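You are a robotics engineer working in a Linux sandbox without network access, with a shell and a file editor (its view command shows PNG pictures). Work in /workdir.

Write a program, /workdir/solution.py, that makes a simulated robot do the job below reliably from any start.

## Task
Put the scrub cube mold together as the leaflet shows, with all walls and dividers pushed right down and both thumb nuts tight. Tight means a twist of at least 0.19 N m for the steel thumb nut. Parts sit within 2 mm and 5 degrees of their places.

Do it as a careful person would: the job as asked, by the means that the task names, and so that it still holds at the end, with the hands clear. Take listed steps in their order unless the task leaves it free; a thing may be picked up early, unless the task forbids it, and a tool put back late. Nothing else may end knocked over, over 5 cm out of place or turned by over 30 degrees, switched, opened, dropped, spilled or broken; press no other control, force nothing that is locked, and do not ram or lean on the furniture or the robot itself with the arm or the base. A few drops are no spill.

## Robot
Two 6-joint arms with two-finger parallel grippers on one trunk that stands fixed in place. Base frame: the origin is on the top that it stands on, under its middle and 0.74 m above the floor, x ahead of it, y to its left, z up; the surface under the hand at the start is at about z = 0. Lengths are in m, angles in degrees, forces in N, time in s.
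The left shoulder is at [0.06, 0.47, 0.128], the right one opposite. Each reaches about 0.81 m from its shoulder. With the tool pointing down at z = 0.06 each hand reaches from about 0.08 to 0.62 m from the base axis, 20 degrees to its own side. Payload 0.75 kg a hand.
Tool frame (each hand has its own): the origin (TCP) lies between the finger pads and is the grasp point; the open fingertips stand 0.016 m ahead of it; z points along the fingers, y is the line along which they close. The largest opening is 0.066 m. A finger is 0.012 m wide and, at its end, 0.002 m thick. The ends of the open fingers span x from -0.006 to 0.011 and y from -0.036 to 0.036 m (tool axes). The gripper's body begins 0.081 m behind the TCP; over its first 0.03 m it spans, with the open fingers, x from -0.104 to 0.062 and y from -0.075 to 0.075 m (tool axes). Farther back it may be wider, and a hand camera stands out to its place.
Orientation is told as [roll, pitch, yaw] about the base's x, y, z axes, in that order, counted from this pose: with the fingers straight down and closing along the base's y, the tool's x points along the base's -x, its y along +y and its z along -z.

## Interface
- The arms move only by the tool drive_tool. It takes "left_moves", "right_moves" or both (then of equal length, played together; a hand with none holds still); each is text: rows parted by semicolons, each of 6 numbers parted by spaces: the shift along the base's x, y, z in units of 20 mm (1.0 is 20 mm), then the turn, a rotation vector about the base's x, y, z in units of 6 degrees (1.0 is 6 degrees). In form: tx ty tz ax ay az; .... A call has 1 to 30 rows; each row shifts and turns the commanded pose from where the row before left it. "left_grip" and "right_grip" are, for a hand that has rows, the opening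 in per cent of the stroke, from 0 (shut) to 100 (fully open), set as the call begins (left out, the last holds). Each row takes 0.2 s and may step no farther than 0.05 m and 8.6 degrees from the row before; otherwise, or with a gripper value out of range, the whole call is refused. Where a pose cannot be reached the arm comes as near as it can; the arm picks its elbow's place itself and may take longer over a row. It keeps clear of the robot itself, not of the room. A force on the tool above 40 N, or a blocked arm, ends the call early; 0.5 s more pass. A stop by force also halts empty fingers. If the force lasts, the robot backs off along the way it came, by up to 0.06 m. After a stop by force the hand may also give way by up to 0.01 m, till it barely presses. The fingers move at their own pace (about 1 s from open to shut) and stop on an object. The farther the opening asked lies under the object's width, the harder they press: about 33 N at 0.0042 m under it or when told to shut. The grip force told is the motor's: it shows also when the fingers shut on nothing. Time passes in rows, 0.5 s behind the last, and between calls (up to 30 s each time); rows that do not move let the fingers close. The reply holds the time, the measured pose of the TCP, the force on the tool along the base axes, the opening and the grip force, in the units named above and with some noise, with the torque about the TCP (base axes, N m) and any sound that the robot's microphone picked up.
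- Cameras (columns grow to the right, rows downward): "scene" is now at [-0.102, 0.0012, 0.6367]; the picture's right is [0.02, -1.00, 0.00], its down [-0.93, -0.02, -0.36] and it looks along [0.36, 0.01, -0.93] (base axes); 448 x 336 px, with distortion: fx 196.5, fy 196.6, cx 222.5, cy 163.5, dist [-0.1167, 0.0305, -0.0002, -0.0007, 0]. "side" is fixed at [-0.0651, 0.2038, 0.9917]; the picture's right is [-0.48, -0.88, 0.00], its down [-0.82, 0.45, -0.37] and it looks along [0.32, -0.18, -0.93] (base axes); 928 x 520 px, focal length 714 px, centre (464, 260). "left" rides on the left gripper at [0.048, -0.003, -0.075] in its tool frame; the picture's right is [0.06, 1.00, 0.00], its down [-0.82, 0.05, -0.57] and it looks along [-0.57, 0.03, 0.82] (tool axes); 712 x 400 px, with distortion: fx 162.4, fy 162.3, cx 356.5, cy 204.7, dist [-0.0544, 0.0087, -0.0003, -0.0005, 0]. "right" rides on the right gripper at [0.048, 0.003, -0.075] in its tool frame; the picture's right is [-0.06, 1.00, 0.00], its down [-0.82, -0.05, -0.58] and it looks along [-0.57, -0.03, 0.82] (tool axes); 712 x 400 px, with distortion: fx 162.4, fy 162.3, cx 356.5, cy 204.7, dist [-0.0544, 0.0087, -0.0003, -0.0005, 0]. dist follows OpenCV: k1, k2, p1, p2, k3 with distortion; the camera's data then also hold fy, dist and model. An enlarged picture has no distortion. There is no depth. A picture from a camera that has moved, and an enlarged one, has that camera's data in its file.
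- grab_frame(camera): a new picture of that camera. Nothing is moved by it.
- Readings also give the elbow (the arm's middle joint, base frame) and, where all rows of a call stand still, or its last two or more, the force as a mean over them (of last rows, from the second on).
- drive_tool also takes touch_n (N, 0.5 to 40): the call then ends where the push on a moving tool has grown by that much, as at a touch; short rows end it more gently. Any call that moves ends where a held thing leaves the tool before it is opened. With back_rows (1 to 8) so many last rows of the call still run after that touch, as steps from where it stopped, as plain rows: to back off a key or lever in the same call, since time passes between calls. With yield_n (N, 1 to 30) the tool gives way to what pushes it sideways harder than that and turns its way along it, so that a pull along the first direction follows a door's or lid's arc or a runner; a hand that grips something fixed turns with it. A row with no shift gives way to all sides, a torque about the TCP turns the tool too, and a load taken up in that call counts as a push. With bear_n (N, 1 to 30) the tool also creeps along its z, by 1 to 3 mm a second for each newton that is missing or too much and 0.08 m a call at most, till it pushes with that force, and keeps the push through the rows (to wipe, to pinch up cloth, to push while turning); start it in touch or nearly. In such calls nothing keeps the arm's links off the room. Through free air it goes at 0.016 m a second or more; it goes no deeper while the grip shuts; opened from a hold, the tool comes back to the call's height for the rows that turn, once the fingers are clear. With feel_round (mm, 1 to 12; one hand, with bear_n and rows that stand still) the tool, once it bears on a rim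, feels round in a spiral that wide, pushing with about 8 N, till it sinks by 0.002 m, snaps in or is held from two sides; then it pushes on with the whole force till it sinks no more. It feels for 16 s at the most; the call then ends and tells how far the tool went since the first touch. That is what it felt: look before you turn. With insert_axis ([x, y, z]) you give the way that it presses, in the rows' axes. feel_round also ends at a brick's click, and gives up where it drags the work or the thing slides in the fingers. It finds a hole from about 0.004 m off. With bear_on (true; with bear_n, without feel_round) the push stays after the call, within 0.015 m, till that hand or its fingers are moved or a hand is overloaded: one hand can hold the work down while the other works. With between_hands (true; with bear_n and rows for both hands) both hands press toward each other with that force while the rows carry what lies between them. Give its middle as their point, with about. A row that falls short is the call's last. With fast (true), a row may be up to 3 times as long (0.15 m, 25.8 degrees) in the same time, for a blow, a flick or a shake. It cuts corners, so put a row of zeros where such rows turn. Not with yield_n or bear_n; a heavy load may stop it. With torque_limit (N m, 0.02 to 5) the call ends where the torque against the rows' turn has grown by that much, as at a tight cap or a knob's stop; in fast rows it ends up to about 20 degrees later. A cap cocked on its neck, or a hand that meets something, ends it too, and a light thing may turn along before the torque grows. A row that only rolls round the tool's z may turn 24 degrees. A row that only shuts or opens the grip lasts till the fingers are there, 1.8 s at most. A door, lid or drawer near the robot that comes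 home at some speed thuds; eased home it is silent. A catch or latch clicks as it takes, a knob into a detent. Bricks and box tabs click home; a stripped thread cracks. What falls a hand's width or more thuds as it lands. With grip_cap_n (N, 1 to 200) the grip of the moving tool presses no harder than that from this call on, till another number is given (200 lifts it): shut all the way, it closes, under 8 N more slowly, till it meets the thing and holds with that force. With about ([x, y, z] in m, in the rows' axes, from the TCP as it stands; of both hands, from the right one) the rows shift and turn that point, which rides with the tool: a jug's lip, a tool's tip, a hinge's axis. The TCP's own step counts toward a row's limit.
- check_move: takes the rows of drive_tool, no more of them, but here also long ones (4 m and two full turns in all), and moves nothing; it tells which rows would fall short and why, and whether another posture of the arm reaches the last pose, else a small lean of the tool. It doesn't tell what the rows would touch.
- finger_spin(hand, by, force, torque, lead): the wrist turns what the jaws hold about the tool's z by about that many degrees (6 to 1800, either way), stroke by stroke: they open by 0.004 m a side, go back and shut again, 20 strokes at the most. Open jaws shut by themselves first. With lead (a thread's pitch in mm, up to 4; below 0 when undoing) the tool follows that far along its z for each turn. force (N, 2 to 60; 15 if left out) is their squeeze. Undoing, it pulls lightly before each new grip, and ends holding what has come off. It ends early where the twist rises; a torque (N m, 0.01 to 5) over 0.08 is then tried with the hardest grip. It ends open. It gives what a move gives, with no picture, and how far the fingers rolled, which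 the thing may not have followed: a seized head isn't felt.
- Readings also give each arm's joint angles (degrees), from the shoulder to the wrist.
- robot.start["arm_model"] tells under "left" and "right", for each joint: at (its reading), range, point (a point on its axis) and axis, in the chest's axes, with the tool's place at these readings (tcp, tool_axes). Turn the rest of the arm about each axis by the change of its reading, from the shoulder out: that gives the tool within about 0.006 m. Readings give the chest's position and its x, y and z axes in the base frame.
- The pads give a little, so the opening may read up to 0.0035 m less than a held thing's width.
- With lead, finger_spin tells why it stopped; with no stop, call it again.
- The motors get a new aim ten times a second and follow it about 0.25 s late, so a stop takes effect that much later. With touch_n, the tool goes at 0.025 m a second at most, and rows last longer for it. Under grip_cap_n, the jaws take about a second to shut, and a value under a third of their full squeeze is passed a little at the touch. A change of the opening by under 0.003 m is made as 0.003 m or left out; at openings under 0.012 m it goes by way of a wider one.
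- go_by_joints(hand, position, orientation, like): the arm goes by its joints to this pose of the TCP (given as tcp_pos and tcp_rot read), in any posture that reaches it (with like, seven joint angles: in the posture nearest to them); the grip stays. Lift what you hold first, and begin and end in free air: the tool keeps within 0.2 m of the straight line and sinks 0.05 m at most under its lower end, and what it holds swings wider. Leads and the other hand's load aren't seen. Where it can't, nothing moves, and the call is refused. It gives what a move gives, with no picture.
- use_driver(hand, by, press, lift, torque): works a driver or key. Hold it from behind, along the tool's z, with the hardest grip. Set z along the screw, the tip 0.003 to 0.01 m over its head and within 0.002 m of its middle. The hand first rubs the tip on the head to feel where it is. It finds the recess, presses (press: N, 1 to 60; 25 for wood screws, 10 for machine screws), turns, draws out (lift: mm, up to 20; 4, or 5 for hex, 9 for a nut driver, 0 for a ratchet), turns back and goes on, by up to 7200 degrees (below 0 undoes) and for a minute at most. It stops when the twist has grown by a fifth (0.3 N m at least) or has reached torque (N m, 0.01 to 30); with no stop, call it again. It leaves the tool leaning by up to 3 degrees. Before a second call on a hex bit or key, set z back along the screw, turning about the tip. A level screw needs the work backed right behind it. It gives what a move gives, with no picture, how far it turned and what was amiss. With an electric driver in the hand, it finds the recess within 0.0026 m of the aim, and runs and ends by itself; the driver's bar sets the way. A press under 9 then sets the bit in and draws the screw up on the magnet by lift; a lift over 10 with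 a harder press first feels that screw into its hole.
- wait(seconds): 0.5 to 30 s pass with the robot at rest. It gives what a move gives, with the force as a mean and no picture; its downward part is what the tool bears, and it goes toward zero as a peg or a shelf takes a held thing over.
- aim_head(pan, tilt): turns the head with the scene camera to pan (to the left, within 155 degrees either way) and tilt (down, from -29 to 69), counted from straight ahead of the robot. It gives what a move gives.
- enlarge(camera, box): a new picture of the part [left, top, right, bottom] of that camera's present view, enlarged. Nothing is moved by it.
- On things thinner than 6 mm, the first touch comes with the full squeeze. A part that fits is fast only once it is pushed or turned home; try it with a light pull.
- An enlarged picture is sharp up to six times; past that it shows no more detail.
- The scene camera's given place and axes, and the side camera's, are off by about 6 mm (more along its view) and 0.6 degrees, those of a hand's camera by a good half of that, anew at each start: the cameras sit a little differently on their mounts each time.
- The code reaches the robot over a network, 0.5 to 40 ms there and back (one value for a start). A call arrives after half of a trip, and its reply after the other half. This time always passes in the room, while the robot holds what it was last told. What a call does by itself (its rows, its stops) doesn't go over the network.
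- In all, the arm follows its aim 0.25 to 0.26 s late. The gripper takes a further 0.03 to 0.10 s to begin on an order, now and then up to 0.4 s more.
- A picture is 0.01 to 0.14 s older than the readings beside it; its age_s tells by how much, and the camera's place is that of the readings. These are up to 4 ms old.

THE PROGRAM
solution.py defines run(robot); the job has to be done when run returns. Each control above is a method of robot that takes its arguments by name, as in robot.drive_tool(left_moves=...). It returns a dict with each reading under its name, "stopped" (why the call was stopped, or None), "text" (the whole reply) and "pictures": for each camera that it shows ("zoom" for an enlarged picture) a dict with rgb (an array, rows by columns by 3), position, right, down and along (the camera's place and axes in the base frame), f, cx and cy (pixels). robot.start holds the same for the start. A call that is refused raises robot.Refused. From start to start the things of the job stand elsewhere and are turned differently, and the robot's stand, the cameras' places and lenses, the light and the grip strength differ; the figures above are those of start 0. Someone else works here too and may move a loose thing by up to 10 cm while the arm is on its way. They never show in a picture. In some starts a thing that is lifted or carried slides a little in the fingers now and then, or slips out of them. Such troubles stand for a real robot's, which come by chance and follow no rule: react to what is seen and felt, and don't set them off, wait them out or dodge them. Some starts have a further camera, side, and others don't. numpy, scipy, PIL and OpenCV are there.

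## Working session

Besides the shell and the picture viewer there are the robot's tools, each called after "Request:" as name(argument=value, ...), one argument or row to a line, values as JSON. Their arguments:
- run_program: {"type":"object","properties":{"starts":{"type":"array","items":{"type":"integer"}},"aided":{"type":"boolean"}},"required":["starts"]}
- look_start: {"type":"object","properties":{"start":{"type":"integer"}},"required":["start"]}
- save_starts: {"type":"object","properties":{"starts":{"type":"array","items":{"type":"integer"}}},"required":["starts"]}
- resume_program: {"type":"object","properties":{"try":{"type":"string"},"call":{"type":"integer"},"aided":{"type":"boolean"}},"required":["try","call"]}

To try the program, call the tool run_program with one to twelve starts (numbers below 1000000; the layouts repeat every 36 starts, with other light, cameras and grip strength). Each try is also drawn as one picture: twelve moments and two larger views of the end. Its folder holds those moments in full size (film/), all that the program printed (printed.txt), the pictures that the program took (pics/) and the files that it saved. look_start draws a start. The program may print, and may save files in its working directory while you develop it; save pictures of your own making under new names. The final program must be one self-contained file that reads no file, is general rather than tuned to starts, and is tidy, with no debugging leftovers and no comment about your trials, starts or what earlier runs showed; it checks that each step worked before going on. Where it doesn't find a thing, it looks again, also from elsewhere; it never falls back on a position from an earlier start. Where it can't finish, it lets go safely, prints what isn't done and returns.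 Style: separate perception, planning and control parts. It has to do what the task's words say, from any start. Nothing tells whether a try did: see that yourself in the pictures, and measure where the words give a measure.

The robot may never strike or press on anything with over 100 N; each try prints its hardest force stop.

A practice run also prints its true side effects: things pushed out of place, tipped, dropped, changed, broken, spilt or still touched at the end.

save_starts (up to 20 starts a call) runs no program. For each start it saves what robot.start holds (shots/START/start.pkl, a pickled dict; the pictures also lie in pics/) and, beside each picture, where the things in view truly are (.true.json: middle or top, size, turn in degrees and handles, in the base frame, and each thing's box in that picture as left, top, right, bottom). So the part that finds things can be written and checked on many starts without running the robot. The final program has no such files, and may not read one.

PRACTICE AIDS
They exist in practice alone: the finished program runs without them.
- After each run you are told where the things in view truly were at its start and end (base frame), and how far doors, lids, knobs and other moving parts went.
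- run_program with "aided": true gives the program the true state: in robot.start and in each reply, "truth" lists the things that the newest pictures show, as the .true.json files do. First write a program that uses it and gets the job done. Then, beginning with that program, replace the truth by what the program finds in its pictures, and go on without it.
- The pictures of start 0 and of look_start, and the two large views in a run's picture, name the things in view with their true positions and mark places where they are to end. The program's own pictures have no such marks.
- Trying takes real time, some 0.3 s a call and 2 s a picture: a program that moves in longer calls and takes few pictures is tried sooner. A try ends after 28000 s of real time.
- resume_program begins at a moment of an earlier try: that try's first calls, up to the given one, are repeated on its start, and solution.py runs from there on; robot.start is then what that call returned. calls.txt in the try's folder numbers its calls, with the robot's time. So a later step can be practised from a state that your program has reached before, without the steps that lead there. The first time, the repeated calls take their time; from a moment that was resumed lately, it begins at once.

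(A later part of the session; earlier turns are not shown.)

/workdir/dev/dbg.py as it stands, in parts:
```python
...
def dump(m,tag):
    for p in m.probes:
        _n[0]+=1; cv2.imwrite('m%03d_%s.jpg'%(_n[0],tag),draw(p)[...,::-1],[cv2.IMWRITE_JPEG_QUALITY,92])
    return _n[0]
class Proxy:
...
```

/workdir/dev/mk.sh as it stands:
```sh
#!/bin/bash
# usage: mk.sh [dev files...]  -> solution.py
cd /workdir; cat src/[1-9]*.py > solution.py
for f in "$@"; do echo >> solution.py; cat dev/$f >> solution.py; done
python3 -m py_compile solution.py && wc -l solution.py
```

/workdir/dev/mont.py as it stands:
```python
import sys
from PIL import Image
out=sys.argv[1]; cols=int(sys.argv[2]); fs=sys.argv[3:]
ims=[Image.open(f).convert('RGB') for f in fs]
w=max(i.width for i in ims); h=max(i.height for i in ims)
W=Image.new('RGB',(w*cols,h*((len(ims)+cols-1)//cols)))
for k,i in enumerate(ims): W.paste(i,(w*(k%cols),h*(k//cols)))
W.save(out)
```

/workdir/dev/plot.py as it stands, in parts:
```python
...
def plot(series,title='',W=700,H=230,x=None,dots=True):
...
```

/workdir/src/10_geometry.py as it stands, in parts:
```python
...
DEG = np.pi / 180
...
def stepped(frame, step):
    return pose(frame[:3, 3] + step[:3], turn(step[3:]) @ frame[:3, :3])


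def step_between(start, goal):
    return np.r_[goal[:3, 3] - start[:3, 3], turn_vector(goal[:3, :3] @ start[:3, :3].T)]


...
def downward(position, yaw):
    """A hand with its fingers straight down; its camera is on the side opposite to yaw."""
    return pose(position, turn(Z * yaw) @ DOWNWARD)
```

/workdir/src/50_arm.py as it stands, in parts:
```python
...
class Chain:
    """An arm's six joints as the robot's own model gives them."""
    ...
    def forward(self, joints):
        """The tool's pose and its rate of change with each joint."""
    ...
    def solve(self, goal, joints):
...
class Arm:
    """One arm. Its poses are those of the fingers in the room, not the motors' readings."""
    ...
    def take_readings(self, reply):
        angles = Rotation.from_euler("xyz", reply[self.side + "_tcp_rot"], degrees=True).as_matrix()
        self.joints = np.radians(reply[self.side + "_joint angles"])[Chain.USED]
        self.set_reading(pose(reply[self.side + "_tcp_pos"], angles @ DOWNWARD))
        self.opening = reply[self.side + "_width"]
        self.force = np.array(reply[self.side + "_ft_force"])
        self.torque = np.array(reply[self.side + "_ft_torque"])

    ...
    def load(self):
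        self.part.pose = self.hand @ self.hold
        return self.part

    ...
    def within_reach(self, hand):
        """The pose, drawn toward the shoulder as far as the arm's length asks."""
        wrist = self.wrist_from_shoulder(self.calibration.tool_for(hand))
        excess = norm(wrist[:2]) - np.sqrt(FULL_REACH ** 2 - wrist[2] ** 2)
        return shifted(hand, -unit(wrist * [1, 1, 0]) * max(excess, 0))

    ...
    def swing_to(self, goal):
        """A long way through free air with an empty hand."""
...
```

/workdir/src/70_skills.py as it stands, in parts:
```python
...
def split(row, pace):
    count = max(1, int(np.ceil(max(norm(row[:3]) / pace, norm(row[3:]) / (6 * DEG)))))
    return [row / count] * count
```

View /tmp/a.png

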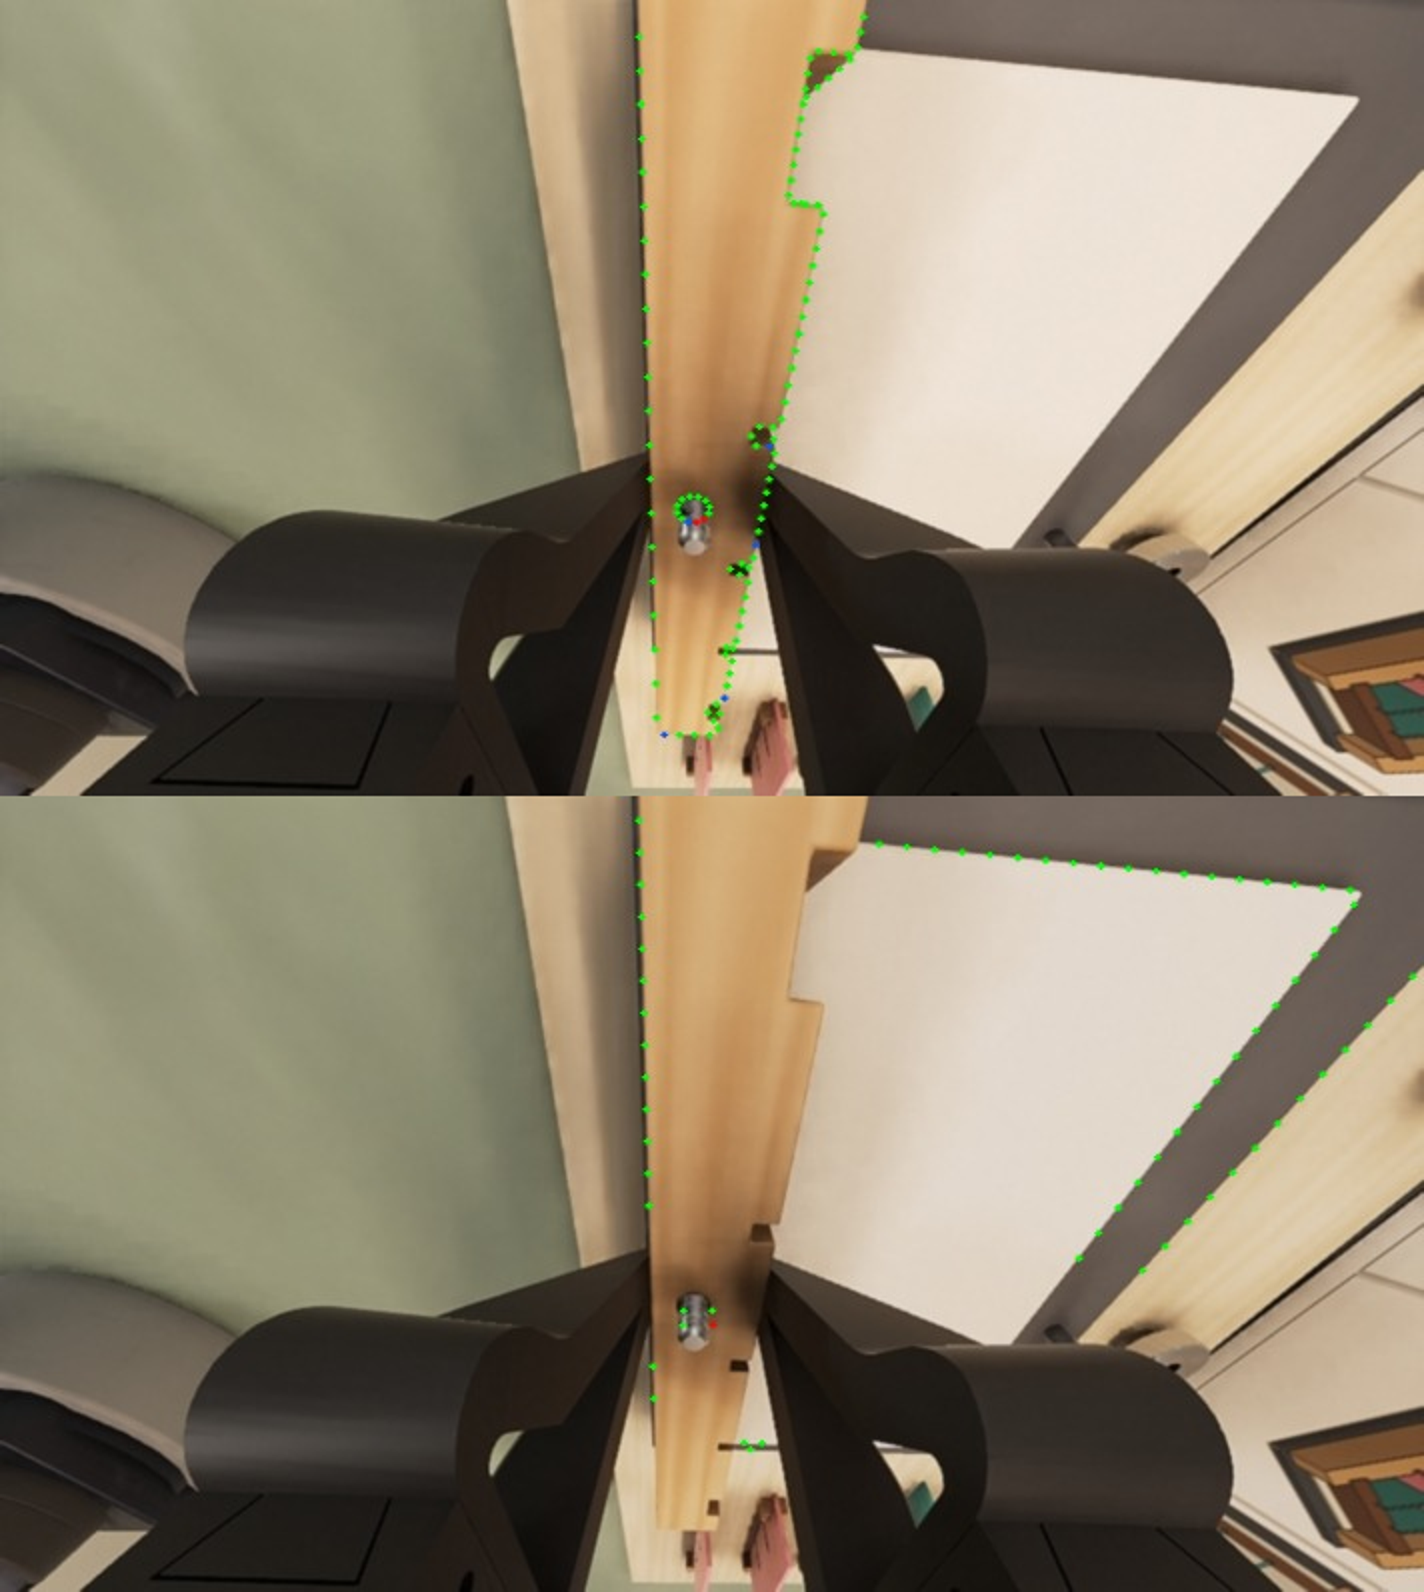

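```bash
cd /workdir; sed -n '/checkpoint 114/,$p' runs/017_start8/log.txt | cut -c1-110 | head -48
```

```text
== checkpoint 114 lower t=97
    appr   [ 2.44  2.14 65.89 |  0.41 -0.37  0.38] lag -4.1 F2,-2,3.3 #0 0.99 #0 0.96
    appr   [-0.06  0.34 58.78 | -0.07  0.11  0.11] lag -6.7 F3,-4,3.4 #0 0.98 #0 0.95
    appr   [ 0.77 -0.35 56.83 | -0.14 -0.25  0.21] lag -5.2 F1,-3,4.1 #22 0.97 #0 0.96
    appr   [ 0.30 -0.31 51.77 | -0.06 -0.30  0.11] lag -6.6 F3,-6,5.0 #0 0.98 #23 0.96
    sink 0 [-0.50 -0.07 48.47 |  0.09 -0.28  0.05] lag -1.2 F1,-3,3.4 #0 0.99 #0 0.96
    sink 0 [-0.21  0.53 40.00 |  0.11 -0.15 -0.14] lag 1.5 F1,-2,6.6 #0 0.98 #0 0.95
    sink 1 [-1.16 -0.06 34.25 |  0.06  0.12  0.44] lag -3.3 F1,0,-0.3 #0 0.98 #0 0.94
    sink 0 [-0.48 -0.02 24.26 | -0.11  0.23  0.15] lag -0.5 F1,-3,3.4 #0 0.99 #0 0.92
    sink 0 [-0.69  0.01 13.72 |  0.02  0.19  0.08] lag 1.2 F-0,-1,4.6 #24 0.97 #0 0.91
    sink 0 [-0.46  0.09  3.73 |  0.11 -0.51  0.21] lag 2.0 F-1,0,4.5 #0 0.95 #25 0.88
    sink 1 [-0.74 -0.20  0.69 | -0.28 -0.67  0.61] lag -0.5 F-3,4,1.3 #0 0.95 #0 0.91
    sink 0 [-0.70 -0.19  0.55 | -0.50 -0.62  0.48] lag 2.0 F-8,13,4.1 #0 0.97 #0 0.89
    sink 1 [-0.65 -0.19  0.46 | -0.36 -0.55  0.31] lag 2.4 F-8,13,3.9 #0 0.96 #0 0.90
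    sink 2 [-0.54 -0.10  0.40 | -0.24 -0.57  0.14] lag 3.1 F-2,4,8.1 #0 0.97 #0 0.90
    sink 3 [-0.62  0.08  0.49 |  0.01 -0.50  0.21] lag 3.0 F-7,13,5.8 #26 0.96 #0 0.88
    sink 4 [-0.58  0.13  0.40 |  0.09 -0.59  0.14] lag 3.5 F-8,15,6.0 #0 0.96 #27 0.90
    sink 5 [-0.63  0.18  0.35 |  0.21 -0.63  0.17] lag 3.8 F-7,16,7.4 #0 0.95 #0 0.88
    lowe   [-0.39  0.31 48.15 | -0.45  1.87 -1.06] lag -19.6 F1,-1,-7.7 #0 0.99 #0 0.97
    appr   [ 1.55 -0.92 59.34 |  0.05  0.77 -1.06] lag -22.9 F1,-1,-7.4 #0 0.99 #0 0.96
    appr   [ 4.70 -0.83 60.31 |  0.49 -0.34 -0.28] lag -18.5 F11,-18,-0.6 #0 0.98 #0 0.96
    appr   [ 1.66 -1.31 56.72 |  0.20 -0.11 -0.30] lag -18.6 F11,-16,1.1 #28 0.99 #0 0.97
    appr   [ 0.52  0.02 56.46 |  0.09 -0.20 -0.10] lag -16.8 F8,-14,-1.0 #0 0.99 #29 0.97
    appr   [ 0.08  0.08 54.67 |  0.24 -0.20 -0.08] lag -15.3 F8,-13,1.3 #0 0.99 #0 0.97
    appr   [ 0.32  0.33 53.13 |  0.51 -0.38 -0.07] lag -14.7 F7,-13,0.8 #0 0.99 #0 0.97
    sink 0 [ 0.25  0.34 53.11 |  0.53 -0.38 -0.03] lag 2.1 F3,-4,-1.5 #0 0.98 #0 0.97
    sink 1 [-1.16 -0.96 53.34 | -0.12 -0.17  0.28] lag 2.6 F-2,5,-3.5 #0 0.99 #0 0.97
    sink 2 [-1.55  0.22 56.02 | -0.18 -0.18 -0.12] lag 5.4 F-7,12,-4.8 #30 0.99 #0 0.97
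    sink 3 [-1.65  0.33 57.57 | -0.08  0.04  0.53] lag 4.9 F-6,12,-4.8 #0 0.98 #31 0.96
    sink 4 [ 0.29 -0.06 58.03 | -0.11 -0.03 -0.31] lag 4.1 F-7,10,-4.6 #0 0.99 #0 0.97
    sink 5 [-0.64  0.27 56.37 | -0.01  0.28  0.47] lag 2.2 F-5,10,-5.3 #0 0.98 #0 0.97
    sink 1 [ 0.51  0.95 56.47 |  0.06  0.12  0.24] lag 2.4 F-0,1,-1.8 #0 0.98 #0 0.97
    sink 2 [ 0.97 -0.25 54.47 | -0.10 -0.04 -0.53] lag 0.7 F5,-9,0.2 #0 0.99 #0 0.97
    sink 0 [ 1.30  0.42 53.41 |  0.21 -0.16 -0.19] lag 2.8 F5,-9,1.5 #32 0.99 #0 0.97
    sink 1 [-0.76 -0.15 50.17 | -0.11  0.15  0.35] lag -0.7 F7,-12,0.6 #0 0.98 #33 0.97
    sink 0 [-0.07  0.63 44.67 |  0.03 -0.24  0.11] lag 5.2 F4,-6,2.0 #0 0.99 #0 0.96
    sink 1 [-1.15  0.08 43.00 | -0.08 -0.07  0.22] lag 1.0 F-0,1,-2.6 #0 0.98 #0 0.95
    sink 0 [-1.06  0.19 43.09 | -0.04 -0.10  0.02] lag 5.2 F-0,1,-0.4 #0 0.98 #0 0.96
    sink 1 [-0.88  0.06 44.11 |  0.03  0.06 -0.12] lag 3.7 F-5,10,-5.6 #0 0.97 #0 0.97
    sink 2 [-0.16  0.29 44.34 |  0.16 -0.07 -0.17] lag 2.9 F-4,4,-2.9 #34 0.97 #0 0.97
    sink 3 [-0.67 -0.27 43.67 |  0.15  0.06  0.56] lag 2.7 F-6,10,-5.5 #0 0.99 #35 0.96
    sink 4 [-0.20  0.35 43.96 | -0.20  0.17 -0.58] lag 3.8 F-6,11,-4.7 #0 0.98 #0 0.97
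    sink 5 [-0.47 -0.21 38.86 | -0.25  0.40  0.74] lag -1.3 F1,-0,-2.5 #0 0.98 #0 0.96
    sink 0 [-0.33  0.35 38.93 | -0.17  0.33 -0.18] lag 1.9 F3,-3,-0.7 #0 0.97 #0 0.96
    sink 1 [-0.26  0.40 36.00 | -0.08  0.20 -0.07] lag -0.5 F5,-7,-1.1 #0 0.98 #0 0.96
    sink 0 [-0.27  0.40 29.53 |  0.01 -0.12 -0.04] lag 4.7 F4,-4,2.9 #36 0.99 #0 0.95
    sink 1 [-0.28  0.39 27.86 |  0.11 -0.27  0.13] lag 0.7 F7,-8,1.3 #0 0.99 #37 0.96
    sink 0 [-0.40  0.40 25.53 |  0.10 -0.39  0.18] lag 8.6 F1,-1,4.8 #0 1.00 #0 0.95
```

```bash
cd /workdir; grep -B14 -A42 "checkpoint 504" runs/017_start4/log.txt | cut -c1-110
```

```text
  lowered t=424
    run   [ 0.02 -0.05  0.00 | -0.00  0.00 -0.18] lag -9.7 F-8,-17,-4.8 #0 0.95 #0 0.94
  PLAY #103 0.96 0.92 0.97 0.94 0.94 0.97 1.00 [-0.19 -0.12 -0.00 | -0.00  0.00 -0.13]
== checkpoint 485 long divider t=429
MOVE long divider right 0 cost 1.5 lean 10
  #104 part  [-2.72 -1.68 -0.36 | -0.10  2.29 -0.06] 0.96 134
  #105 part  [ 1.53  0.17 -0.70 | -0.05 -3.83  0.03] 0.95 137
  #106 part  [-0.14  0.12  0.57 |  0.23 -0.15 -0.00] 0.91 141
  #107 part  [-1.21 -0.03  0.00 |  0.15  3.24  0.02] 0.98 141
  #108 part  [ 0.08 -0.51  0.39 |  0.04 -0.10 -0.05] 0.97 141
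  #109 part  [-1.23  0.39 -0.02 |  0.13  2.73  0.02] 0.94 144
  #110 hold  [ 2.01  2.11 -4.25 |  0.86  0.02 -0.45] 0.69 0.94 110
    carr   [ 0.17  1.92 80.28 |  0.68  0.27  0.67] lag -9.4 F-7,-15,-4.6 #0 0.96 #0 0.94
  hold [ 1.02 -1.43  4.31 |  2.85  0.81  0.90] w 0.0017 stretch 0.575 [ 67.  37.  48.   2.  82. 160.]
== checkpoint 504 lower t=444
    appr   [-0.94  3.59 48.95 |  0.52  0.26  0.04] lag -4.9 F0,2,3.7 #0 0.94 #0 0.94
    appr   [ 1.78  1.17 39.44 | -0.06 -0.97 -0.19] lag -9.7 F-7,-18,-3.5 #111 0.96 #0 0.93
    appr   [-0.02 -0.12 39.59 | -0.09 -0.26 -0.23] lag -9.3 F-7,-16,-3.4 #0 0.95 #0 0.95
    appr   [ 0.09 -0.11 36.23 | -0.18  0.43 -0.31] lag -9.5 F-7,-17,-4.2 #0 0.95 #112 0.95
    sink 0 [ 0.34  0.10 30.47 | -0.17 -0.20 -0.20] lag -3.6 F-6,-17,-2.8 #0 0.96 #0 0.96
    sink 0 [-0.12  3.41 22.50 |  0.57  0.35 -0.74] lag 3.0 F3,7,13.7 #0 0.97 #0 0.94
    lowe   [-0.82 -2.94 45.82 | -0.05 -0.25  0.39] lag -4.8 F-7,-17,-4.6 #0 0.96 #0 0.93
    appr   [-1.55 -3.47 42.61 | -0.48 -0.82  0.49] lag -9.3 F-8,-16,-3.3 #113 0.97 #0 0.94
    appr   [-2.03 -2.37 38.83 | -0.25 -0.77  0.35] lag -9.7 F3,6,4.4 #0 0.96 #0 0.95
    appr   [-0.78 -0.54 37.55 |  0.10 -1.01  0.10] lag -11.0 F0,-0,0.5 #0 0.96 #114 0.94
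    sink 0 [ 0.44 -0.97 33.31 | -0.02 -1.28  0.12] lag -1.8 F3,8,3.1 #0 0.97 #0 0.95
    sink 0 [ 0.70 -0.66 19.28 |  0.08 -1.62 -0.00] lag -3.3 F5,17,6.4 #0 0.94 #0 0.94
    sink 0 [-1.48 -0.27 15.03 |  0.63 -1.08 -0.36] lag 6.3 F4,11,11.2 #0 0.94 #0 0.93
    sink 1 [-0.87 -0.71 15.00 |  0.26 -0.91 -0.23] lag 2.5 F6,15,8.0 #115 0.93 #0 0.93
  #0 hold  [-0.10 -0.21 -0.67 | -1.51  0.09  0.16] 0.91 80
    sink 2 [ 0.04 -0.80 14.51 |  0.05 -1.78 -0.24] lag 3.0 F-0,4,3.0 #0 0.91 #0 0.94
    sink 3 [ 2.04 -0.77 13.72 | -0.01 -1.66 -0.19] lag 3.4 F1,7,5.1 #0 0.94 #116 0.93
    sink 1 [ 1.17 -0.59 12.64 | -0.24 -1.68 -0.31] lag 2.5 F4,13,8.4 #0 0.94 #0 0.96
    sink 1 [ 1.02 -0.65 11.95 |  0.16 -1.65 -0.17] lag 2.5 F2,8,5.4 #0 0.95 #0 0.94
    sink 2 [ 0.54 -0.48 11.54 |  0.15 -1.86 -0.30] lag 3.0 F3,12,8.9 #0 0.96 #0 0.95
  #117 hold  [ 0.11 -0.47 -0.21 | -1.68 -0.04 -0.36] 0.95 111
    sink 3 [ 0.29 -0.69 11.50 | -0.08 -2.23 -0.14] lag 3.3 F2,11,8.4 #117 0.95 #0 0.94
    sink 4 [-0.50 -0.63 11.47 |  0.13 -1.59 -0.16] lag 3.6 F4,14,5.5 #0 0.94 #0 0.94
    sink 1 [-2.34 -0.67 11.41 | -0.02 -1.41 -0.12] lag 2.7 F6,16,6.1 #0 0.97 #118 0.95
    sink 2 [-1.13 -0.78 11.18 |  0.02 -1.40 -0.18] lag 3.1 F4,16,5.8 #0 0.96 #0 0.95
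    sink 3 [ 0.89 -0.93 11.12 | -0.47 -2.12 -0.16] lag 3.3 F3,13,7.0 #0 0.93 #0 0.94
    sink 4 [ 1.61 -1.26 10.93 |  0.22 -2.13  0.17] lag 4.2 F1,9,6.3 #0 0.92 #0 0.95
    sink 5 [-0.75 -1.66 11.84 | -0.08 -0.13  0.53] lag 4.5 F2,6,4.9 #119 0.91 #0 0.96
    sink 1 [-0.14 -0.72 12.25 | -0.11 -0.03 -0.25] lag 2.5 F3,11,6.8 #0 0.92 #0 0.96
    sink 2 [-0.30 -1.01 12.19 | -0.14  0.29 -0.09] lag 2.8 F-0,6,5.2 #0 0.92 #120 0.96
    sink 3 [ 0.46 -1.76 12.29 | -0.12 -0.12  0.59] lag 2.9 F-4,-4,1.5 #0 0.92 #0 0.96
    sink 4 [ 0.40  0.83 12.44 |  0.01 -0.58 -1.13] lag 4.0 F-6,-5,0.5 #0 0.92 #0 0.95
    sink 5 [ 0.08 -0.91 12.47 | -0.01 -0.87  0.45] lag 4.2 F-1,2,4.1 #0 0.92 #0 0.95
    lowe   [ 9.17  9.52 33.71 | -0.34 -2.01 -0.01] lag -15.7 F1,3,-6.9 #121 0.89 #0 0.97
    appr   [ 3.94  6.85 39.37 | -0.19 -1.80 -0.12] lag -25.7 F1,2,-6.8 #0 0.91 #0 0.96
    appr   [-1.29  3.55 44.43 |  0.24 -0.70  0.11] lag -21.6 F8,16,0.4 #0 0.90 #122 0.96
    appr   [-0.87  0.94 42.14 |  0.15 -0.83  0.06] lag -20.6 F7,15,0.4 #0 0.90 #0 0.97
    appr   [-0.20  0.15 40.22 |  0.01 -0.86 -0.02] lag -19.6 F6,14,0.0 #0 0.90 #0 0.97
    appr   [ 0.67 -0.14 38.84 |  0.04 -1.43 -0.06] lag -17.8 F4,7,-1.7 #0 0.90 #0 0.98
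    sink 0 [ 0.18  0.16 36.85 |  0.17 -1.48 -0.11] lag 0.6 F7,13,0.3 #123 0.89 #0 0.97
    sink 0 [-0.20 -1.73 32.51 | -0.06 -1.38 -0.24] lag 0.6 F5,12,1.3 #0 0.88 #0 0.95
    sink 0 [-0.93 -1.76 28.04 |  0.16 -0.97 -0.11] lag 6.5 F4,8,2.0 #0 0.89 #124 0.96
```

```bash
cd /workdir; grep -B12 -A42 "checkpoint 748" runs/017_start3/log.txt | cut -c1-110; grep -B4 -A3 "STOP.*forc" runs/017_start3/log.txt | cut -c1-150
```

```text
    run   [ 0.13 -0.09 -0.00 | -0.00 -0.00 -0.11] lag -11.2 F-4,-18,-5.4 #0 1.00 #165 0.95
  PLAY #166 1.00 0.95 0.92 0.98 0.98 0.98 0.93 0.99 0.92 [-0.25 -0.29  0.00 |  0.00  0.00 -0.04]
== checkpoint 726 short divider t=612
MOVE short divider left 1 cost 3.7 lean 25
  #167 part  [ 1.32 -0.71  0.30 | -0.06  0.13  0.05] 0.99 44
  #168 part  [-0.46 -0.41  0.25 | -0.03  1.13 -0.05] 0.99 48
  #169 part  [-0.12  0.25 -0.43 | -0.01 -0.10 -0.03] 0.98 46
  #170 part  [ 0.10  0.01  0.19 | -0.00  0.08  0.03] 0.99 46
  #171 part  [ 0.09  0.07  0.01 | -0.03  0.07 -0.02] 0.98 46
  #172 part  [-0.14  0.19  0.06 | -0.02 -0.14 -0.13] 0.94 46
    carr   [ 4.50  1.94 79.96 |  2.25 -1.54  0.60] lag -13.0 F3,-11,0.5 #173 0.95 #0 0.90
  hold [ 0.14 -0.47 -1.91 |  0.41  0.09  0.50] w 0.0021 stretch 0.449 [ 76.  11.  96. -28.  70. -96.]
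== checkpoint 748 lower t=636
    appr   [-1.81  0.35 52.45 | -0.13  0.32 -0.78] lag -6.1 F1,-6,1.3 #0 0.97 #0 0.93
    appr   [ 0.52  0.60 48.61 | -0.70  1.25  0.22] lag -1.8 F-1,1,4.0 #0 0.98 #0 0.94
    appr   [ 0.10  1.16 42.85 |  0.02  1.49  0.25] lag -4.0 F-2,7,-0.5 #0 1.00 #0 0.95
    appr   [ 0.83  0.13 41.34 | -0.38  1.05 -0.03] lag -2.0 F0,-0,3.4 #0 0.99 #0 0.95
    appr   [ 0.54  0.79 34.90 |  0.38  1.42  0.02] lag -5.0 F-0,7,0.4 #0 0.99 #174 0.95
    sink 0 [ 0.55  0.18 32.92 |  0.32  1.32  0.16] lag -0.1 F-0,0,9.9 #175 0.98 #0 0.96
    sink 0 [-0.33  0.29 21.19 |  0.15  1.94  0.04] lag -0.5 F-1,1,5.6 #0 0.98 #0 0.95
    sink 0 [-0.41  0.18 17.54 | -0.29  1.31  0.02] lag -0.7 F-2,2,6.3 #0 0.99 #0 0.95
    sink 0 [-0.49  0.14  7.72 | -0.07  0.51 -0.03] lag 1.3 F-2,2,10.1 #0 1.00 #0 0.96
    sink 0 [-0.14 -0.34  7.46 | -0.33 -0.36 -0.07] lag 9.0 F-5,6,23.9 #0 0.99 #0 0.95
    sink 1 [-0.26 -0.19  7.59 | -0.17 -0.12 -0.06] lag 2.5 F-3,10,9.5 #0 0.99 #176 0.94
    sink 2 [-0.19 -0.19  7.41 | -0.17  0.10 -0.07] lag 2.7 F-3,12,9.4 #177 0.99 #0 0.96
    sink 3 [-0.37  0.04  7.47 |  0.10  0.41 -0.00] lag 3.0 F-2,1,12.6 #0 1.00 #0 0.95
    sink 4 [-0.28 -0.27  7.59 | -0.30  0.11 -0.09] lag 3.8 F-3,9,13.1 #0 0.99 #0 0.95
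    sink 5 [-0.31  0.03  7.70 |  0.17  0.20 -0.08] lag 3.7 F-3,1,16.3 #0 1.00 #0 0.95
    lowe   [-0.81  1.09 34.77 |  1.09  0.52 -0.32] lag -15.4 F-0,-2,-6.9 #0 1.00 #0 0.96
    appr   [-1.72  0.54 39.14 |  0.38  0.74 -0.06] lag -16.6 F0,-3,-5.9 #0 1.00 #178 0.95
    appr   [-0.65  1.16 39.60 |  0.30  1.45 -0.05] lag -15.7 F-1,-3,-4.7 #179 0.98 #0 0.95
    appr   [ 0.17  0.78 40.07 |  0.19  1.57  0.07] lag -14.9 F-0,0,-4.5 #0 1.00 #0 0.94
    appr   [ 0.73 -0.59 40.05 | -0.33  1.28  0.06] lag -12.1 F0,-3,-1.0 #0 1.00 #0 0.95
    appr   [ 1.53 -0.80 39.43 | -0.42  0.97  0.16] lag -10.0 F1,-5,2.2 #0 0.99 #0 0.95
    appr   [ 1.77 -0.75 38.69 | -0.57  0.83  0.24] lag -10.2 F3,-9,1.8 #0 0.96 #0 0.95
    appr   [ 0.29  0.47 38.41 | -0.01  1.59  0.62] lag -10.5 F-0,-0,-1.7 #0 1.00 #180 0.94
    sink 0 [ 0.19 -0.63 38.65 | -0.40  1.20  0.23] lag 3.1 F2,-3,3.1 #181 0.99 #0 0.95
    sink 1 [-1.06  0.43 36.64 | -0.14  1.11  0.03] lag 0.5 F0,4,-2.6 #0 1.00 #0 0.96
    sink 0 [-0.99  0.46 36.79 | -0.10  1.16 -0.07] lag 2.2 F-3,7,-2.0 #0 1.00 #0 0.96
    sink 1 [-0.90 -0.47 38.11 | -0.04  1.40 -0.10] lag 3.4 F-2,3,1.0 #0 0.99 #0 0.96
    sink 2 [ 0.05 -1.70 37.18 |  0.19  1.09 -0.46] lag 2.0 F-1,-4,0.3 #0 0.99 #0 0.95
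    sink 1 [-0.43 -1.37 37.03 | -0.22  1.21  0.10] lag 2.3 F1,-2,-1.8 #0 0.98 #182 0.96
    sink 2 [ 0.28  0.24 34.78 |  0.04  1.44  0.15] lag 0.5 F0,0,-2.5 #183 0.99 #0 0.94
    sink 0 [ 0.30  0.19 34.88 |  0.02  1.48  0.19] lag 2.2 F-0,0,-0.2 #0 0.99 #0 0.95
    sink 1 [ 0.28  0.16 34.74 | -0.16  1.39  0.37] lag 2.2 F2,-4,-0.3 #0 0.99 #0 0.95
    sink 2 [ 0.14  0.51 33.44 |  0.14  1.11 -0.30] lag 1.4 F0,-4,1.8 #0 0.96 #0 0.95
    sink 0 [ 0.26 -0.45 32.81 | -0.05  1.14  0.16] lag 10.2 F-2,2,9.1 #0 0.97 #0 0.96
    sink 1 [-0.49  0.32 32.08 | -0.21  0.86 -0.04] lag 1.8 F0,-2,-2.0 #0 0.98 #184 0.97
    sink 1 [-0.35  0.02 33.62 | -0.18  0.50  0.25] lag 4.1 F-0,2,1.2 #185 0.97 #0 0.96
    sink 2 [-0.77  0.55 32.30 |  0.34  1.07 -0.07] lag 1.5 F-1,5,-3.4 #0 0.96 #0 0.96
    sink 3 [ 0.27 -0.41 33.89 |  0.02  0.32  0.45] lag 4.6 F1,-4,4.4 #0 0.95 #0 0.96
    sink 4 [-0.18  0.36 31.04 |  0.39  0.79 -0.17] lag 1.0 F-0,2,-2.9 #0 0.98 #0 0.96
    sink 0 [ 0.29 -0.14 28.77 | -0.25  0.49  0.14] lag 8.0 F-1,-2,5.5 #0 0.97 #0 0.97
    sink 1 [-0.24  0.31 29.55 | -0.11  0.17 -0.05] lag 3.1 F0,-0,-0.9 #0 0.95 #186 0.96
    sink 2 [ 0.26  0.36 29.14 |  0.17 -0.05  0.05] lag 2.5 F-0,3,-2.7 #187 0.99 #0 0.95
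    nut_   [-0.01  0.02 -0.34 |  0.15  0.35 -0.01] lag -7.8 F3,-9,0.4 #0 0.98 #0 0.98
  #93 part  [-0.19 -0.15  0.12 |  0.26 -0.31  0.00] 0.96 44
      hand [ 0.6   0.44 16.59] [ 0.13 -0.17] base [253.43  78.79   9.7 ] -93.7
   STOP 435 drive_tool stopped in row 12 (left hand): the torque grew by the amount asked; the commanded pose is now the measured one
   STOP 443 drive_tool stopped in row 1 (left hand): the force on the tool passed its limit at 40 N (the readings are from after the stop); the comman
    nut_   [-2.71 -0.81 -0.08 |  0.04  0.37 -0.87] lag 1.1 F-1,-1,-0.6 #0 0.98 #0 0.96
  #94 part  [-0.18 -0.32 -0.65 |  0.36 -0.17 -0.00] 0.96 46
      hand [ 6.37  8.59 17.72] [-1.29  1.66] base [252.89  76.92   9.67] -92.9
```

```bash
cd /workdir; r=runs/017_start4; python3 dev/mont.py /tmp/a.png 2 $r/m109* $r/m110* $r/m111* $r/m112* $r/m115* $r/m116*; ls $r/pics | wc -l; ls $r/pics | tail -3
```

```text
538
691_zoom.png
692_zoom.json
692_zoom.png
```

View /tmp/a.png

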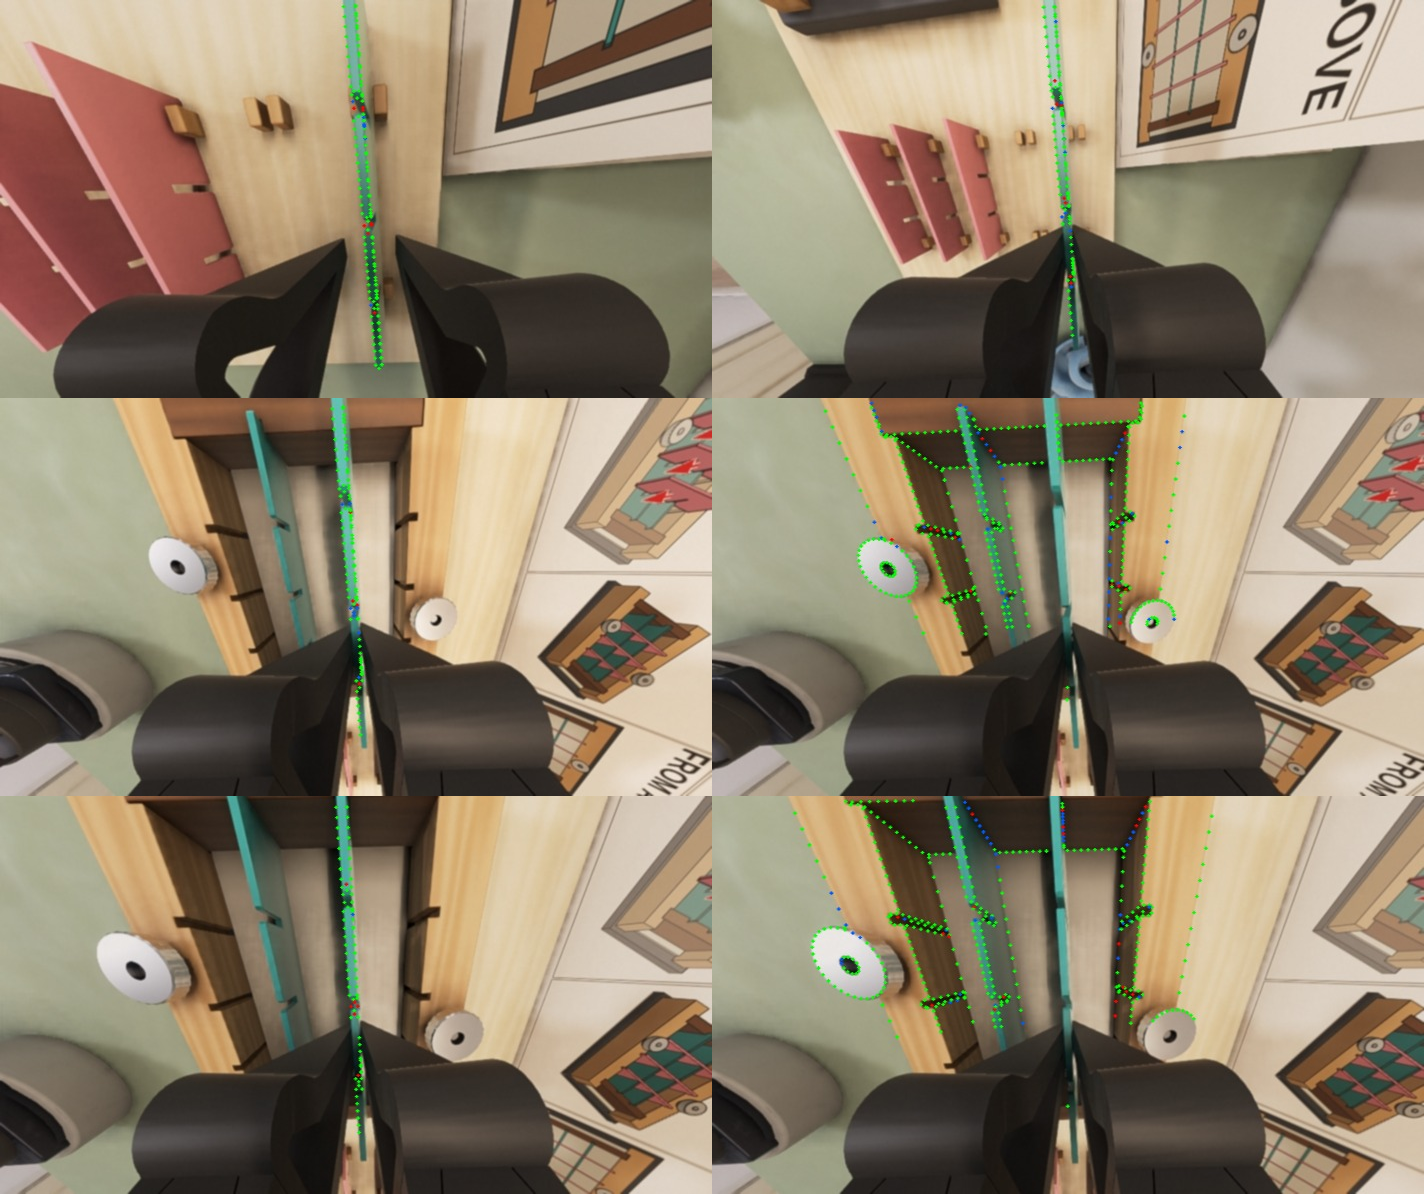

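```bash
cd /workdir; r=runs/017_start3; python3 dev/mont.py /tmp/a.png 2 $r/m173* $r/m174* $r/m176* $r/m177*; nproc; free -g | head -2; du -sh runs
```

```text
2
               total        used        free      shared  buff/cache   available
Mem:               3           0           3           0           0           3
882M	runs
```

View /tmp/a.png

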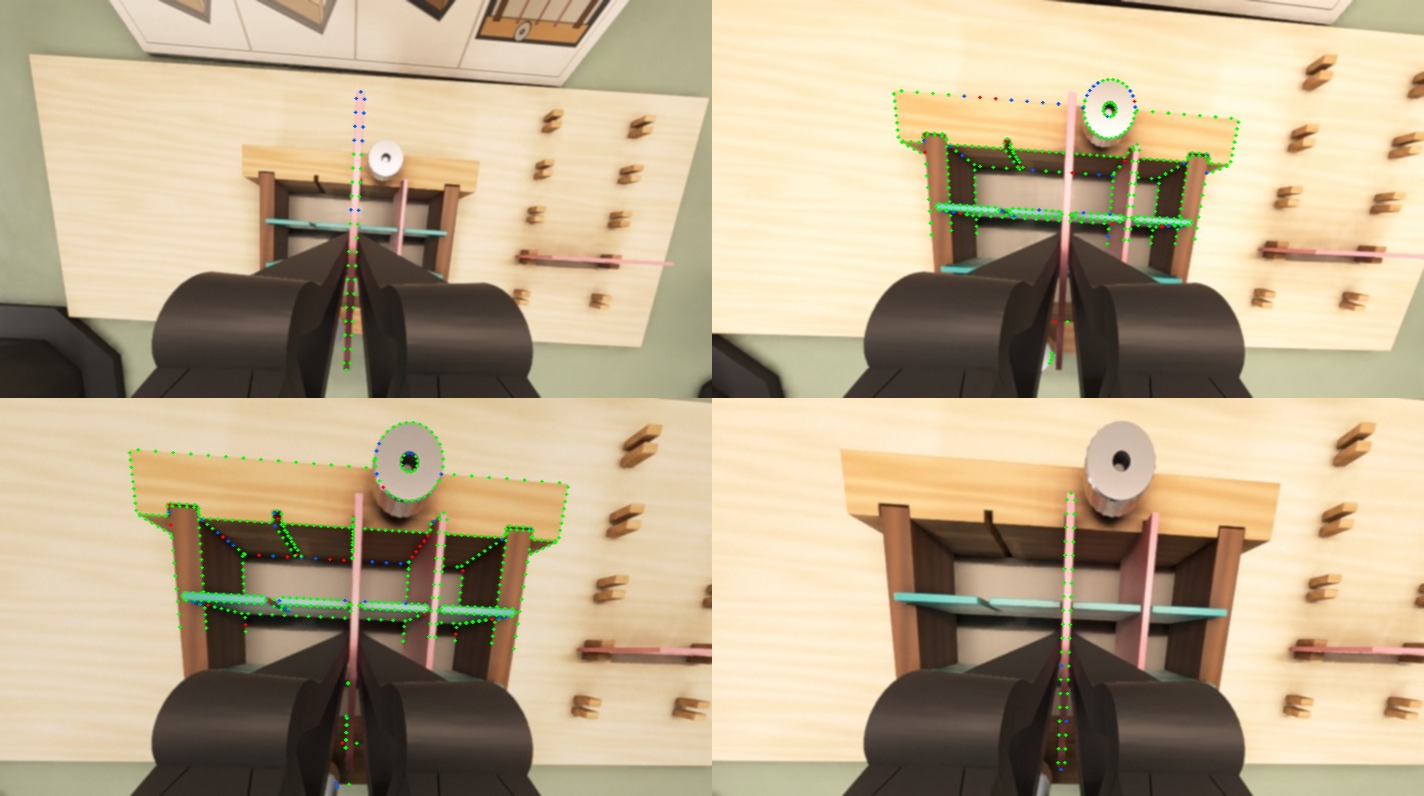

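```bash
cd /workdir; cat > dev/e12.py <<'EOF'
def run(robot):
    P=Proxy(robot); arms=[Arm(P,'left'),Arm(P,'right')]; rng=np.random.default_rng(1); L=[]
    def both(rows):
        kw={a.side+'_moves':"; ".join(" ".join(f"{n:.5f}" for n in r/a.ROW_UNITS) for r in rr) for a,rr in zip(arms,rows)}
        rep=P.drive_tool(**kw)
        for a,rr in zip(arms,rows):
            a.take_readings(rep)
            for r in rr: a.command=stepped(a.command,r)
            L.append((a.side,ph,rep['time'],a.chain.solve(a.command,a.joints),a.joints.copy(),np.r_[a.force,a.torque],a.chain.forward(a.joints)[1],np.radians(rep[a.side+'_joint angles'])[Chain.USED]))
    for ph,(pl,pr) in enumerate((([0.30,0.14,0.14],[0.3,-0.2,0.14]),([0.3,0.33,0.14],[0.28,0.03,0.14]))):
        arms[0].swing_to(downward(pl,-60*DEG)); arms[1].swing_to(arms[1].within_reach(downward(pr,60*DEG)))
        q0=[a.chain.solve(a.command,a.joints) for a in arms]; x=np.zeros((2,6)); v=np.zeros((2,6))
        amp=np.array([1,1,1.5,2,2,2])*DEG
        for k in range(70):
            v=0.7*v+rng.normal(size=(2,6))*0.3-0.12*x; x=x+v
            both([split(step_between(a.command,a.chain.forward(q+xx*amp)[0]),0.04)[:1] for a,q,xx in zip(arms,q0,x)])
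            if k%14==13: both([[np.zeros(6)]*3]*2)
    pickle.dump(L,open('fr.pkl','wb'))
EOF
dev/mk.sh dbg.py e12.py; cat dev/plot.py
```

```text
1332 solution.py
import numpy as np, cv2
COL=[(200,0,0),(0,150,0),(0,0,220),(200,120,0),(150,0,180),(0,160,160),(90,90,90)]
def plot(series,title='',W=700,H=230,x=None,dots=True):
    im=np.full((H,W,3),255,np.uint8); lo=min(np.nanmin(s) for s in series); hi=max(np.nanmax(s) for s in series)+1e-9
    xs=[np.arange(len(s)) if x is None else np.asarray(x) for s in series]; x0=min(v.min() for v in xs); x1=max(v.max() for v in xs)
    Yp=lambda v:int(H-18-(v-lo)/(hi-lo)*(H-36)); Xp=lambda v:int(45+(v-x0)/(x1-x0)*(W-55))
    def ticks(a,b):
        st=10**np.floor(np.log10((b-a)/3)); st*=5 if (b-a)/st>20 else 2 if (b-a)/st>9 else 1
        return np.arange(np.ceil(a/st),b/st)*st
    for t in ticks(lo,hi): cv2.line(im,(45,Yp(t)),(W,Yp(t)),(225,225,225)); cv2.putText(im,'%g'%round(t,4),(0,Yp(t)+4),0,.38,(0,0,0),1,16)
    for t in ticks(x0,x1): cv2.line(im,(Xp(t),15),(Xp(t),H-15),(225,225,225)); cv2.putText(im,'%g'%round(t,4),(Xp(t)-6,H-3),0,.38,(0,0,0),1,16)
    for s,xx,c in zip(series,xs,COL*5):
        P=[(Xp(a),Yp(b)) for a,b in zip(xx,s) if np.isfinite(b)]
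        cv2.polylines(im,[np.array(P)],False,c,1,16)
        if dots:
            for p in P: cv2.circle(im,p,2,c,-1)
    cv2.putText(im,title,(50,12),0,.45,(0,0,0),1,16); return im
```

Request:
run_program(
  starts=[1,3,4],
  aided=true,
)

```text
start 1: the program ran to its end; ended at 121 s after 154 calls; force stops 0; side effects: none; picture: runs/018_start1/film.png
truly, at the start (base frame, m): long mold wall middle [0.432, 0.307, 0.029], turned -90.0 degrees; short mold wall middle [0.307, 0.307, 0.027], turned -90.0 degrees; long divider middle [0.391, -0.15, 0.031], turned -90.0 degrees; long mold wall middle [0.37, 0.307, 0.029], turned -90.0 degrees; short mold wall middle [0.21, 0.347, 0.027], turned -35.0 degrees; long divider middle [0.436, -0.15, 0.031], turned -90.0 degrees; short divider middle [0.258, -0.15, 0.031], turned -90.0 degrees; short divider middle [0.303, -0.15, 0.031], turned -90.0 degrees; short divider middle [0.346, -0.15, 0.031], turned -90.0 degrees; steel thumb nut middle [0.434, 0.04, 0.017], turned 0.0 degrees; steel thumb nut middle [0.445, 0.143, 0.017], turned 83.0 degrees; mold base middle [0.307, 0.075, 0.043], turned -90.0 degrees; mold parts board middle [0.337, 0.075, 0.011], turned -90.0 degrees; mold leaflet middle [0.578, 0.076, 0.133], turned -92.0 degrees
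truly, at the end (base frame, m): long mold wall middle [0.432, 0.307, 0.029], turned -90.0 degrees; short mold wall middle [0.307, 0.307, 0.027], turned -90.0 degrees; long divider middle [0.391, -0.15, 0.031], turned -90.0 degrees; long mold wall middle [0.37, 0.307, 0.029], turned -90.0 degrees; short mold wall middle [0.21, 0.347, 0.027], turned -35.0 degrees; long divider middle [0.436, -0.15, 0.031], turned -90.0 degrees; short divider middle [0.258, -0.15, 0.031], turned -90.0 degrees; short divider middle [0.303, -0.15, 0.031], turned -90.0 degrees; short divider middle [0.346, -0.15, 0.031], turned -90.0 degrees; steel thumb nut middle [0.434, 0.04, 0.017], turned 0.0 degrees; steel thumb nut middle [0.445, 0.143, 0.017], turned 83.0 degrees; mold base middle [0.307, 0.075, 0.043], turned -90.0 degrees; mold parts board middle [0.337, 0.075, 0.011], turned -90.0 degrees; mold leaflet middle [0.578, 0.076, 0.133], turned -92.0 degrees

start 3: the program ran to its end; ended at 122 s after 154 calls; force stops 0; side effects: none; picture: runs/018_start3/film.png
truly, at the start (base frame, m): long mold wall middle [0.382, 0.307, 0.029], turned -90.0 degrees; short mold wall middle [0.257, 0.307, 0.027], turned -90.0 degrees; long divider middle [0.341, -0.15, 0.031], turned -90.0 degrees; long mold wall middle [0.32, 0.307, 0.029], turned -90.0 degrees; short mold wall middle [0.175, 0.355, 0.027], turned 165.0 degrees; long divider middle [0.386, -0.15, 0.031], turned -90.0 degrees; short divider middle [0.208, -0.15, 0.031], turned -90.0 degrees; short divider middle [0.253, -0.15, 0.031], turned -90.0 degrees; short divider middle [0.296, -0.15, 0.031], turned -90.0 degrees; steel thumb nut middle [0.371, 0.084, 0.017], turned -108.0 degrees; steel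 thumb nut middle [0.388, 0.134, 0.017], turned -121.0 degrees; mold base middle [0.257, 0.075, 0.043], turned -90.0 degrees; mold parts board middle [0.287, 0.075, 0.011], turned -90.0 degrees; mold leaflet middle [0.526, 0.092, 0.133], turned -91.0 degrees
truly, at the end (base frame, m): long mold wall middle [0.382, 0.307, 0.029], turned -90.0 degrees; short mold wall middle [0.257, 0.307, 0.027], turned -90.0 degrees; long divider middle [0.341, -0.15, 0.031], turned -90.0 degrees; long mold wall middle [0.32, 0.307, 0.029], turned -90.0 degrees; short mold wall middle [0.175, 0.355, 0.027], turned 165.0 degrees; long divider middle [0.386, -0.15, 0.031], turned -90.0 degrees; short divider middle [0.208, -0.15, 0.031], turned -90.0 degrees; short divider middle [0.253, -0.15, 0.031], turned -90.0 degrees; short divider middle [0.296, -0.15, 0.031], turned -90.0 degrees; steel thumb nut middle [0.371, 0.084, 0.017], turned -108.0 degrees; steel thumb nut middle [0.388, 0.134, 0.017], turned -121.0 degrees; mold base middle [0.257, 0.075, 0.043], turned -90.0 degrees; mold parts board middle [0.287, 0.075, 0.011], turned -90.0 degrees; mold leaflet middle [0.526, 0.092, 0.133], turned -91.0 degrees

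start 4: the program ran to its end; ended at 121 s after 154 calls; force stops 0; side effects: none; picture: runs/018_start4/film.png
truly, at the start (base frame, m): long mold wall middle [0.382, 0.307, 0.029], turned -90.0 degrees; short mold wall middle [0.257, 0.307, 0.027], turned -90.0 degrees; long divider middle [0.341, -0.15, 0.031], turned -90.0 degrees; long mold wall middle [0.32, 0.307, 0.029], turned -90.0 degrees; short mold wall middle [0.165, 0.299, 0.027], turned 101.0 degrees; long divider middle [0.386, -0.15, 0.031], turned -90.0 degrees; short divider middle [0.208, -0.15, 0.031], turned -90.0 degrees; short divider middle [0.253, -0.15, 0.031], turned -90.0 degrees; short divider middle [0.296, -0.15, 0.031], turned -90.0 degrees; steel thumb nut middle [0.384, 0.04, 0.017], turned 0.0 degrees; steel thumb nut middle [0.384, 0.11, 0.017], turned 0.0 degrees; mold leaflet middle [0.52, 0.075, 0.133], turned -90.0 degrees; mold base middle [0.257, 0.075, 0.043], turned -90.0 degrees; mold parts board middle [0.287, 0.075, 0.011], turned -90.0 degrees
truly, at the end (base frame, m): long mold wall middle [0.382, 0.307, 0.029], turned -90.0 degrees; short mold wall middle [0.257, 0.307, 0.027], turned -90.0 degrees; long divider middle [0.341, -0.15, 0.031], turned -90.0 degrees; long mold wall middle [0.32, 0.307, 0.029], turned -90.0 degrees; short mold wall middle [0.165, 0.299, 0.027], turned 101.0 degrees; long divider middle [0.386, -0.15, 0.031], turned -90.0 degrees; short divider middle [0.208, -0.15, 0.031], turned -90.0 degrees; short divider middle [0.253, -0.15, 0.031], turned -90.0 degrees; short divider middle [0.296, -0.15, 0.031], turned -90.0 degrees; steel thumb nut middle [0.384, 0.04, 0.017], turned 0.0 degrees; steel thumb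 nut middle [0.384, 0.11, 0.017], turned 0.0 degrees; mold base middle [0.257, 0.075, 0.043], turned -90.0 degrees; mold parts board middle [0.287, 0.075, 0.011], turned -90.0 degrees; mold leaflet middle [0.52, 0.075, 0.133], turned -90.0 degrees
```

```bash
cd /workdir; cat > dev/f1.py <<'EOF'
import pickle,sys,numpy as np,cv2
from plot import plot
L=pickle.load(open('/workdir/runs/018_start1/fr.pkl','rb'))
R=[r for r in L if r[0]=='left' and r[1]==0]
c=np.degrees([r[3] for r in R]); q=np.degrees([r[4] for r in R])
ims=[plot([c[:,i]-c[0,i],q[:,i]-c[0,i],c[:,i]-q[:,i]],'j%d cmd,q,cmd-q'%i,H=260) for i in range(6)]
cv2.imwrite('/tmp/a.png',np.vstack([np.hstack(ims[i:i+2]) for i in (0,2,4)])[...,::-1])
EOF
cd dev; python3 f1.py
```

```text
(no output)
```

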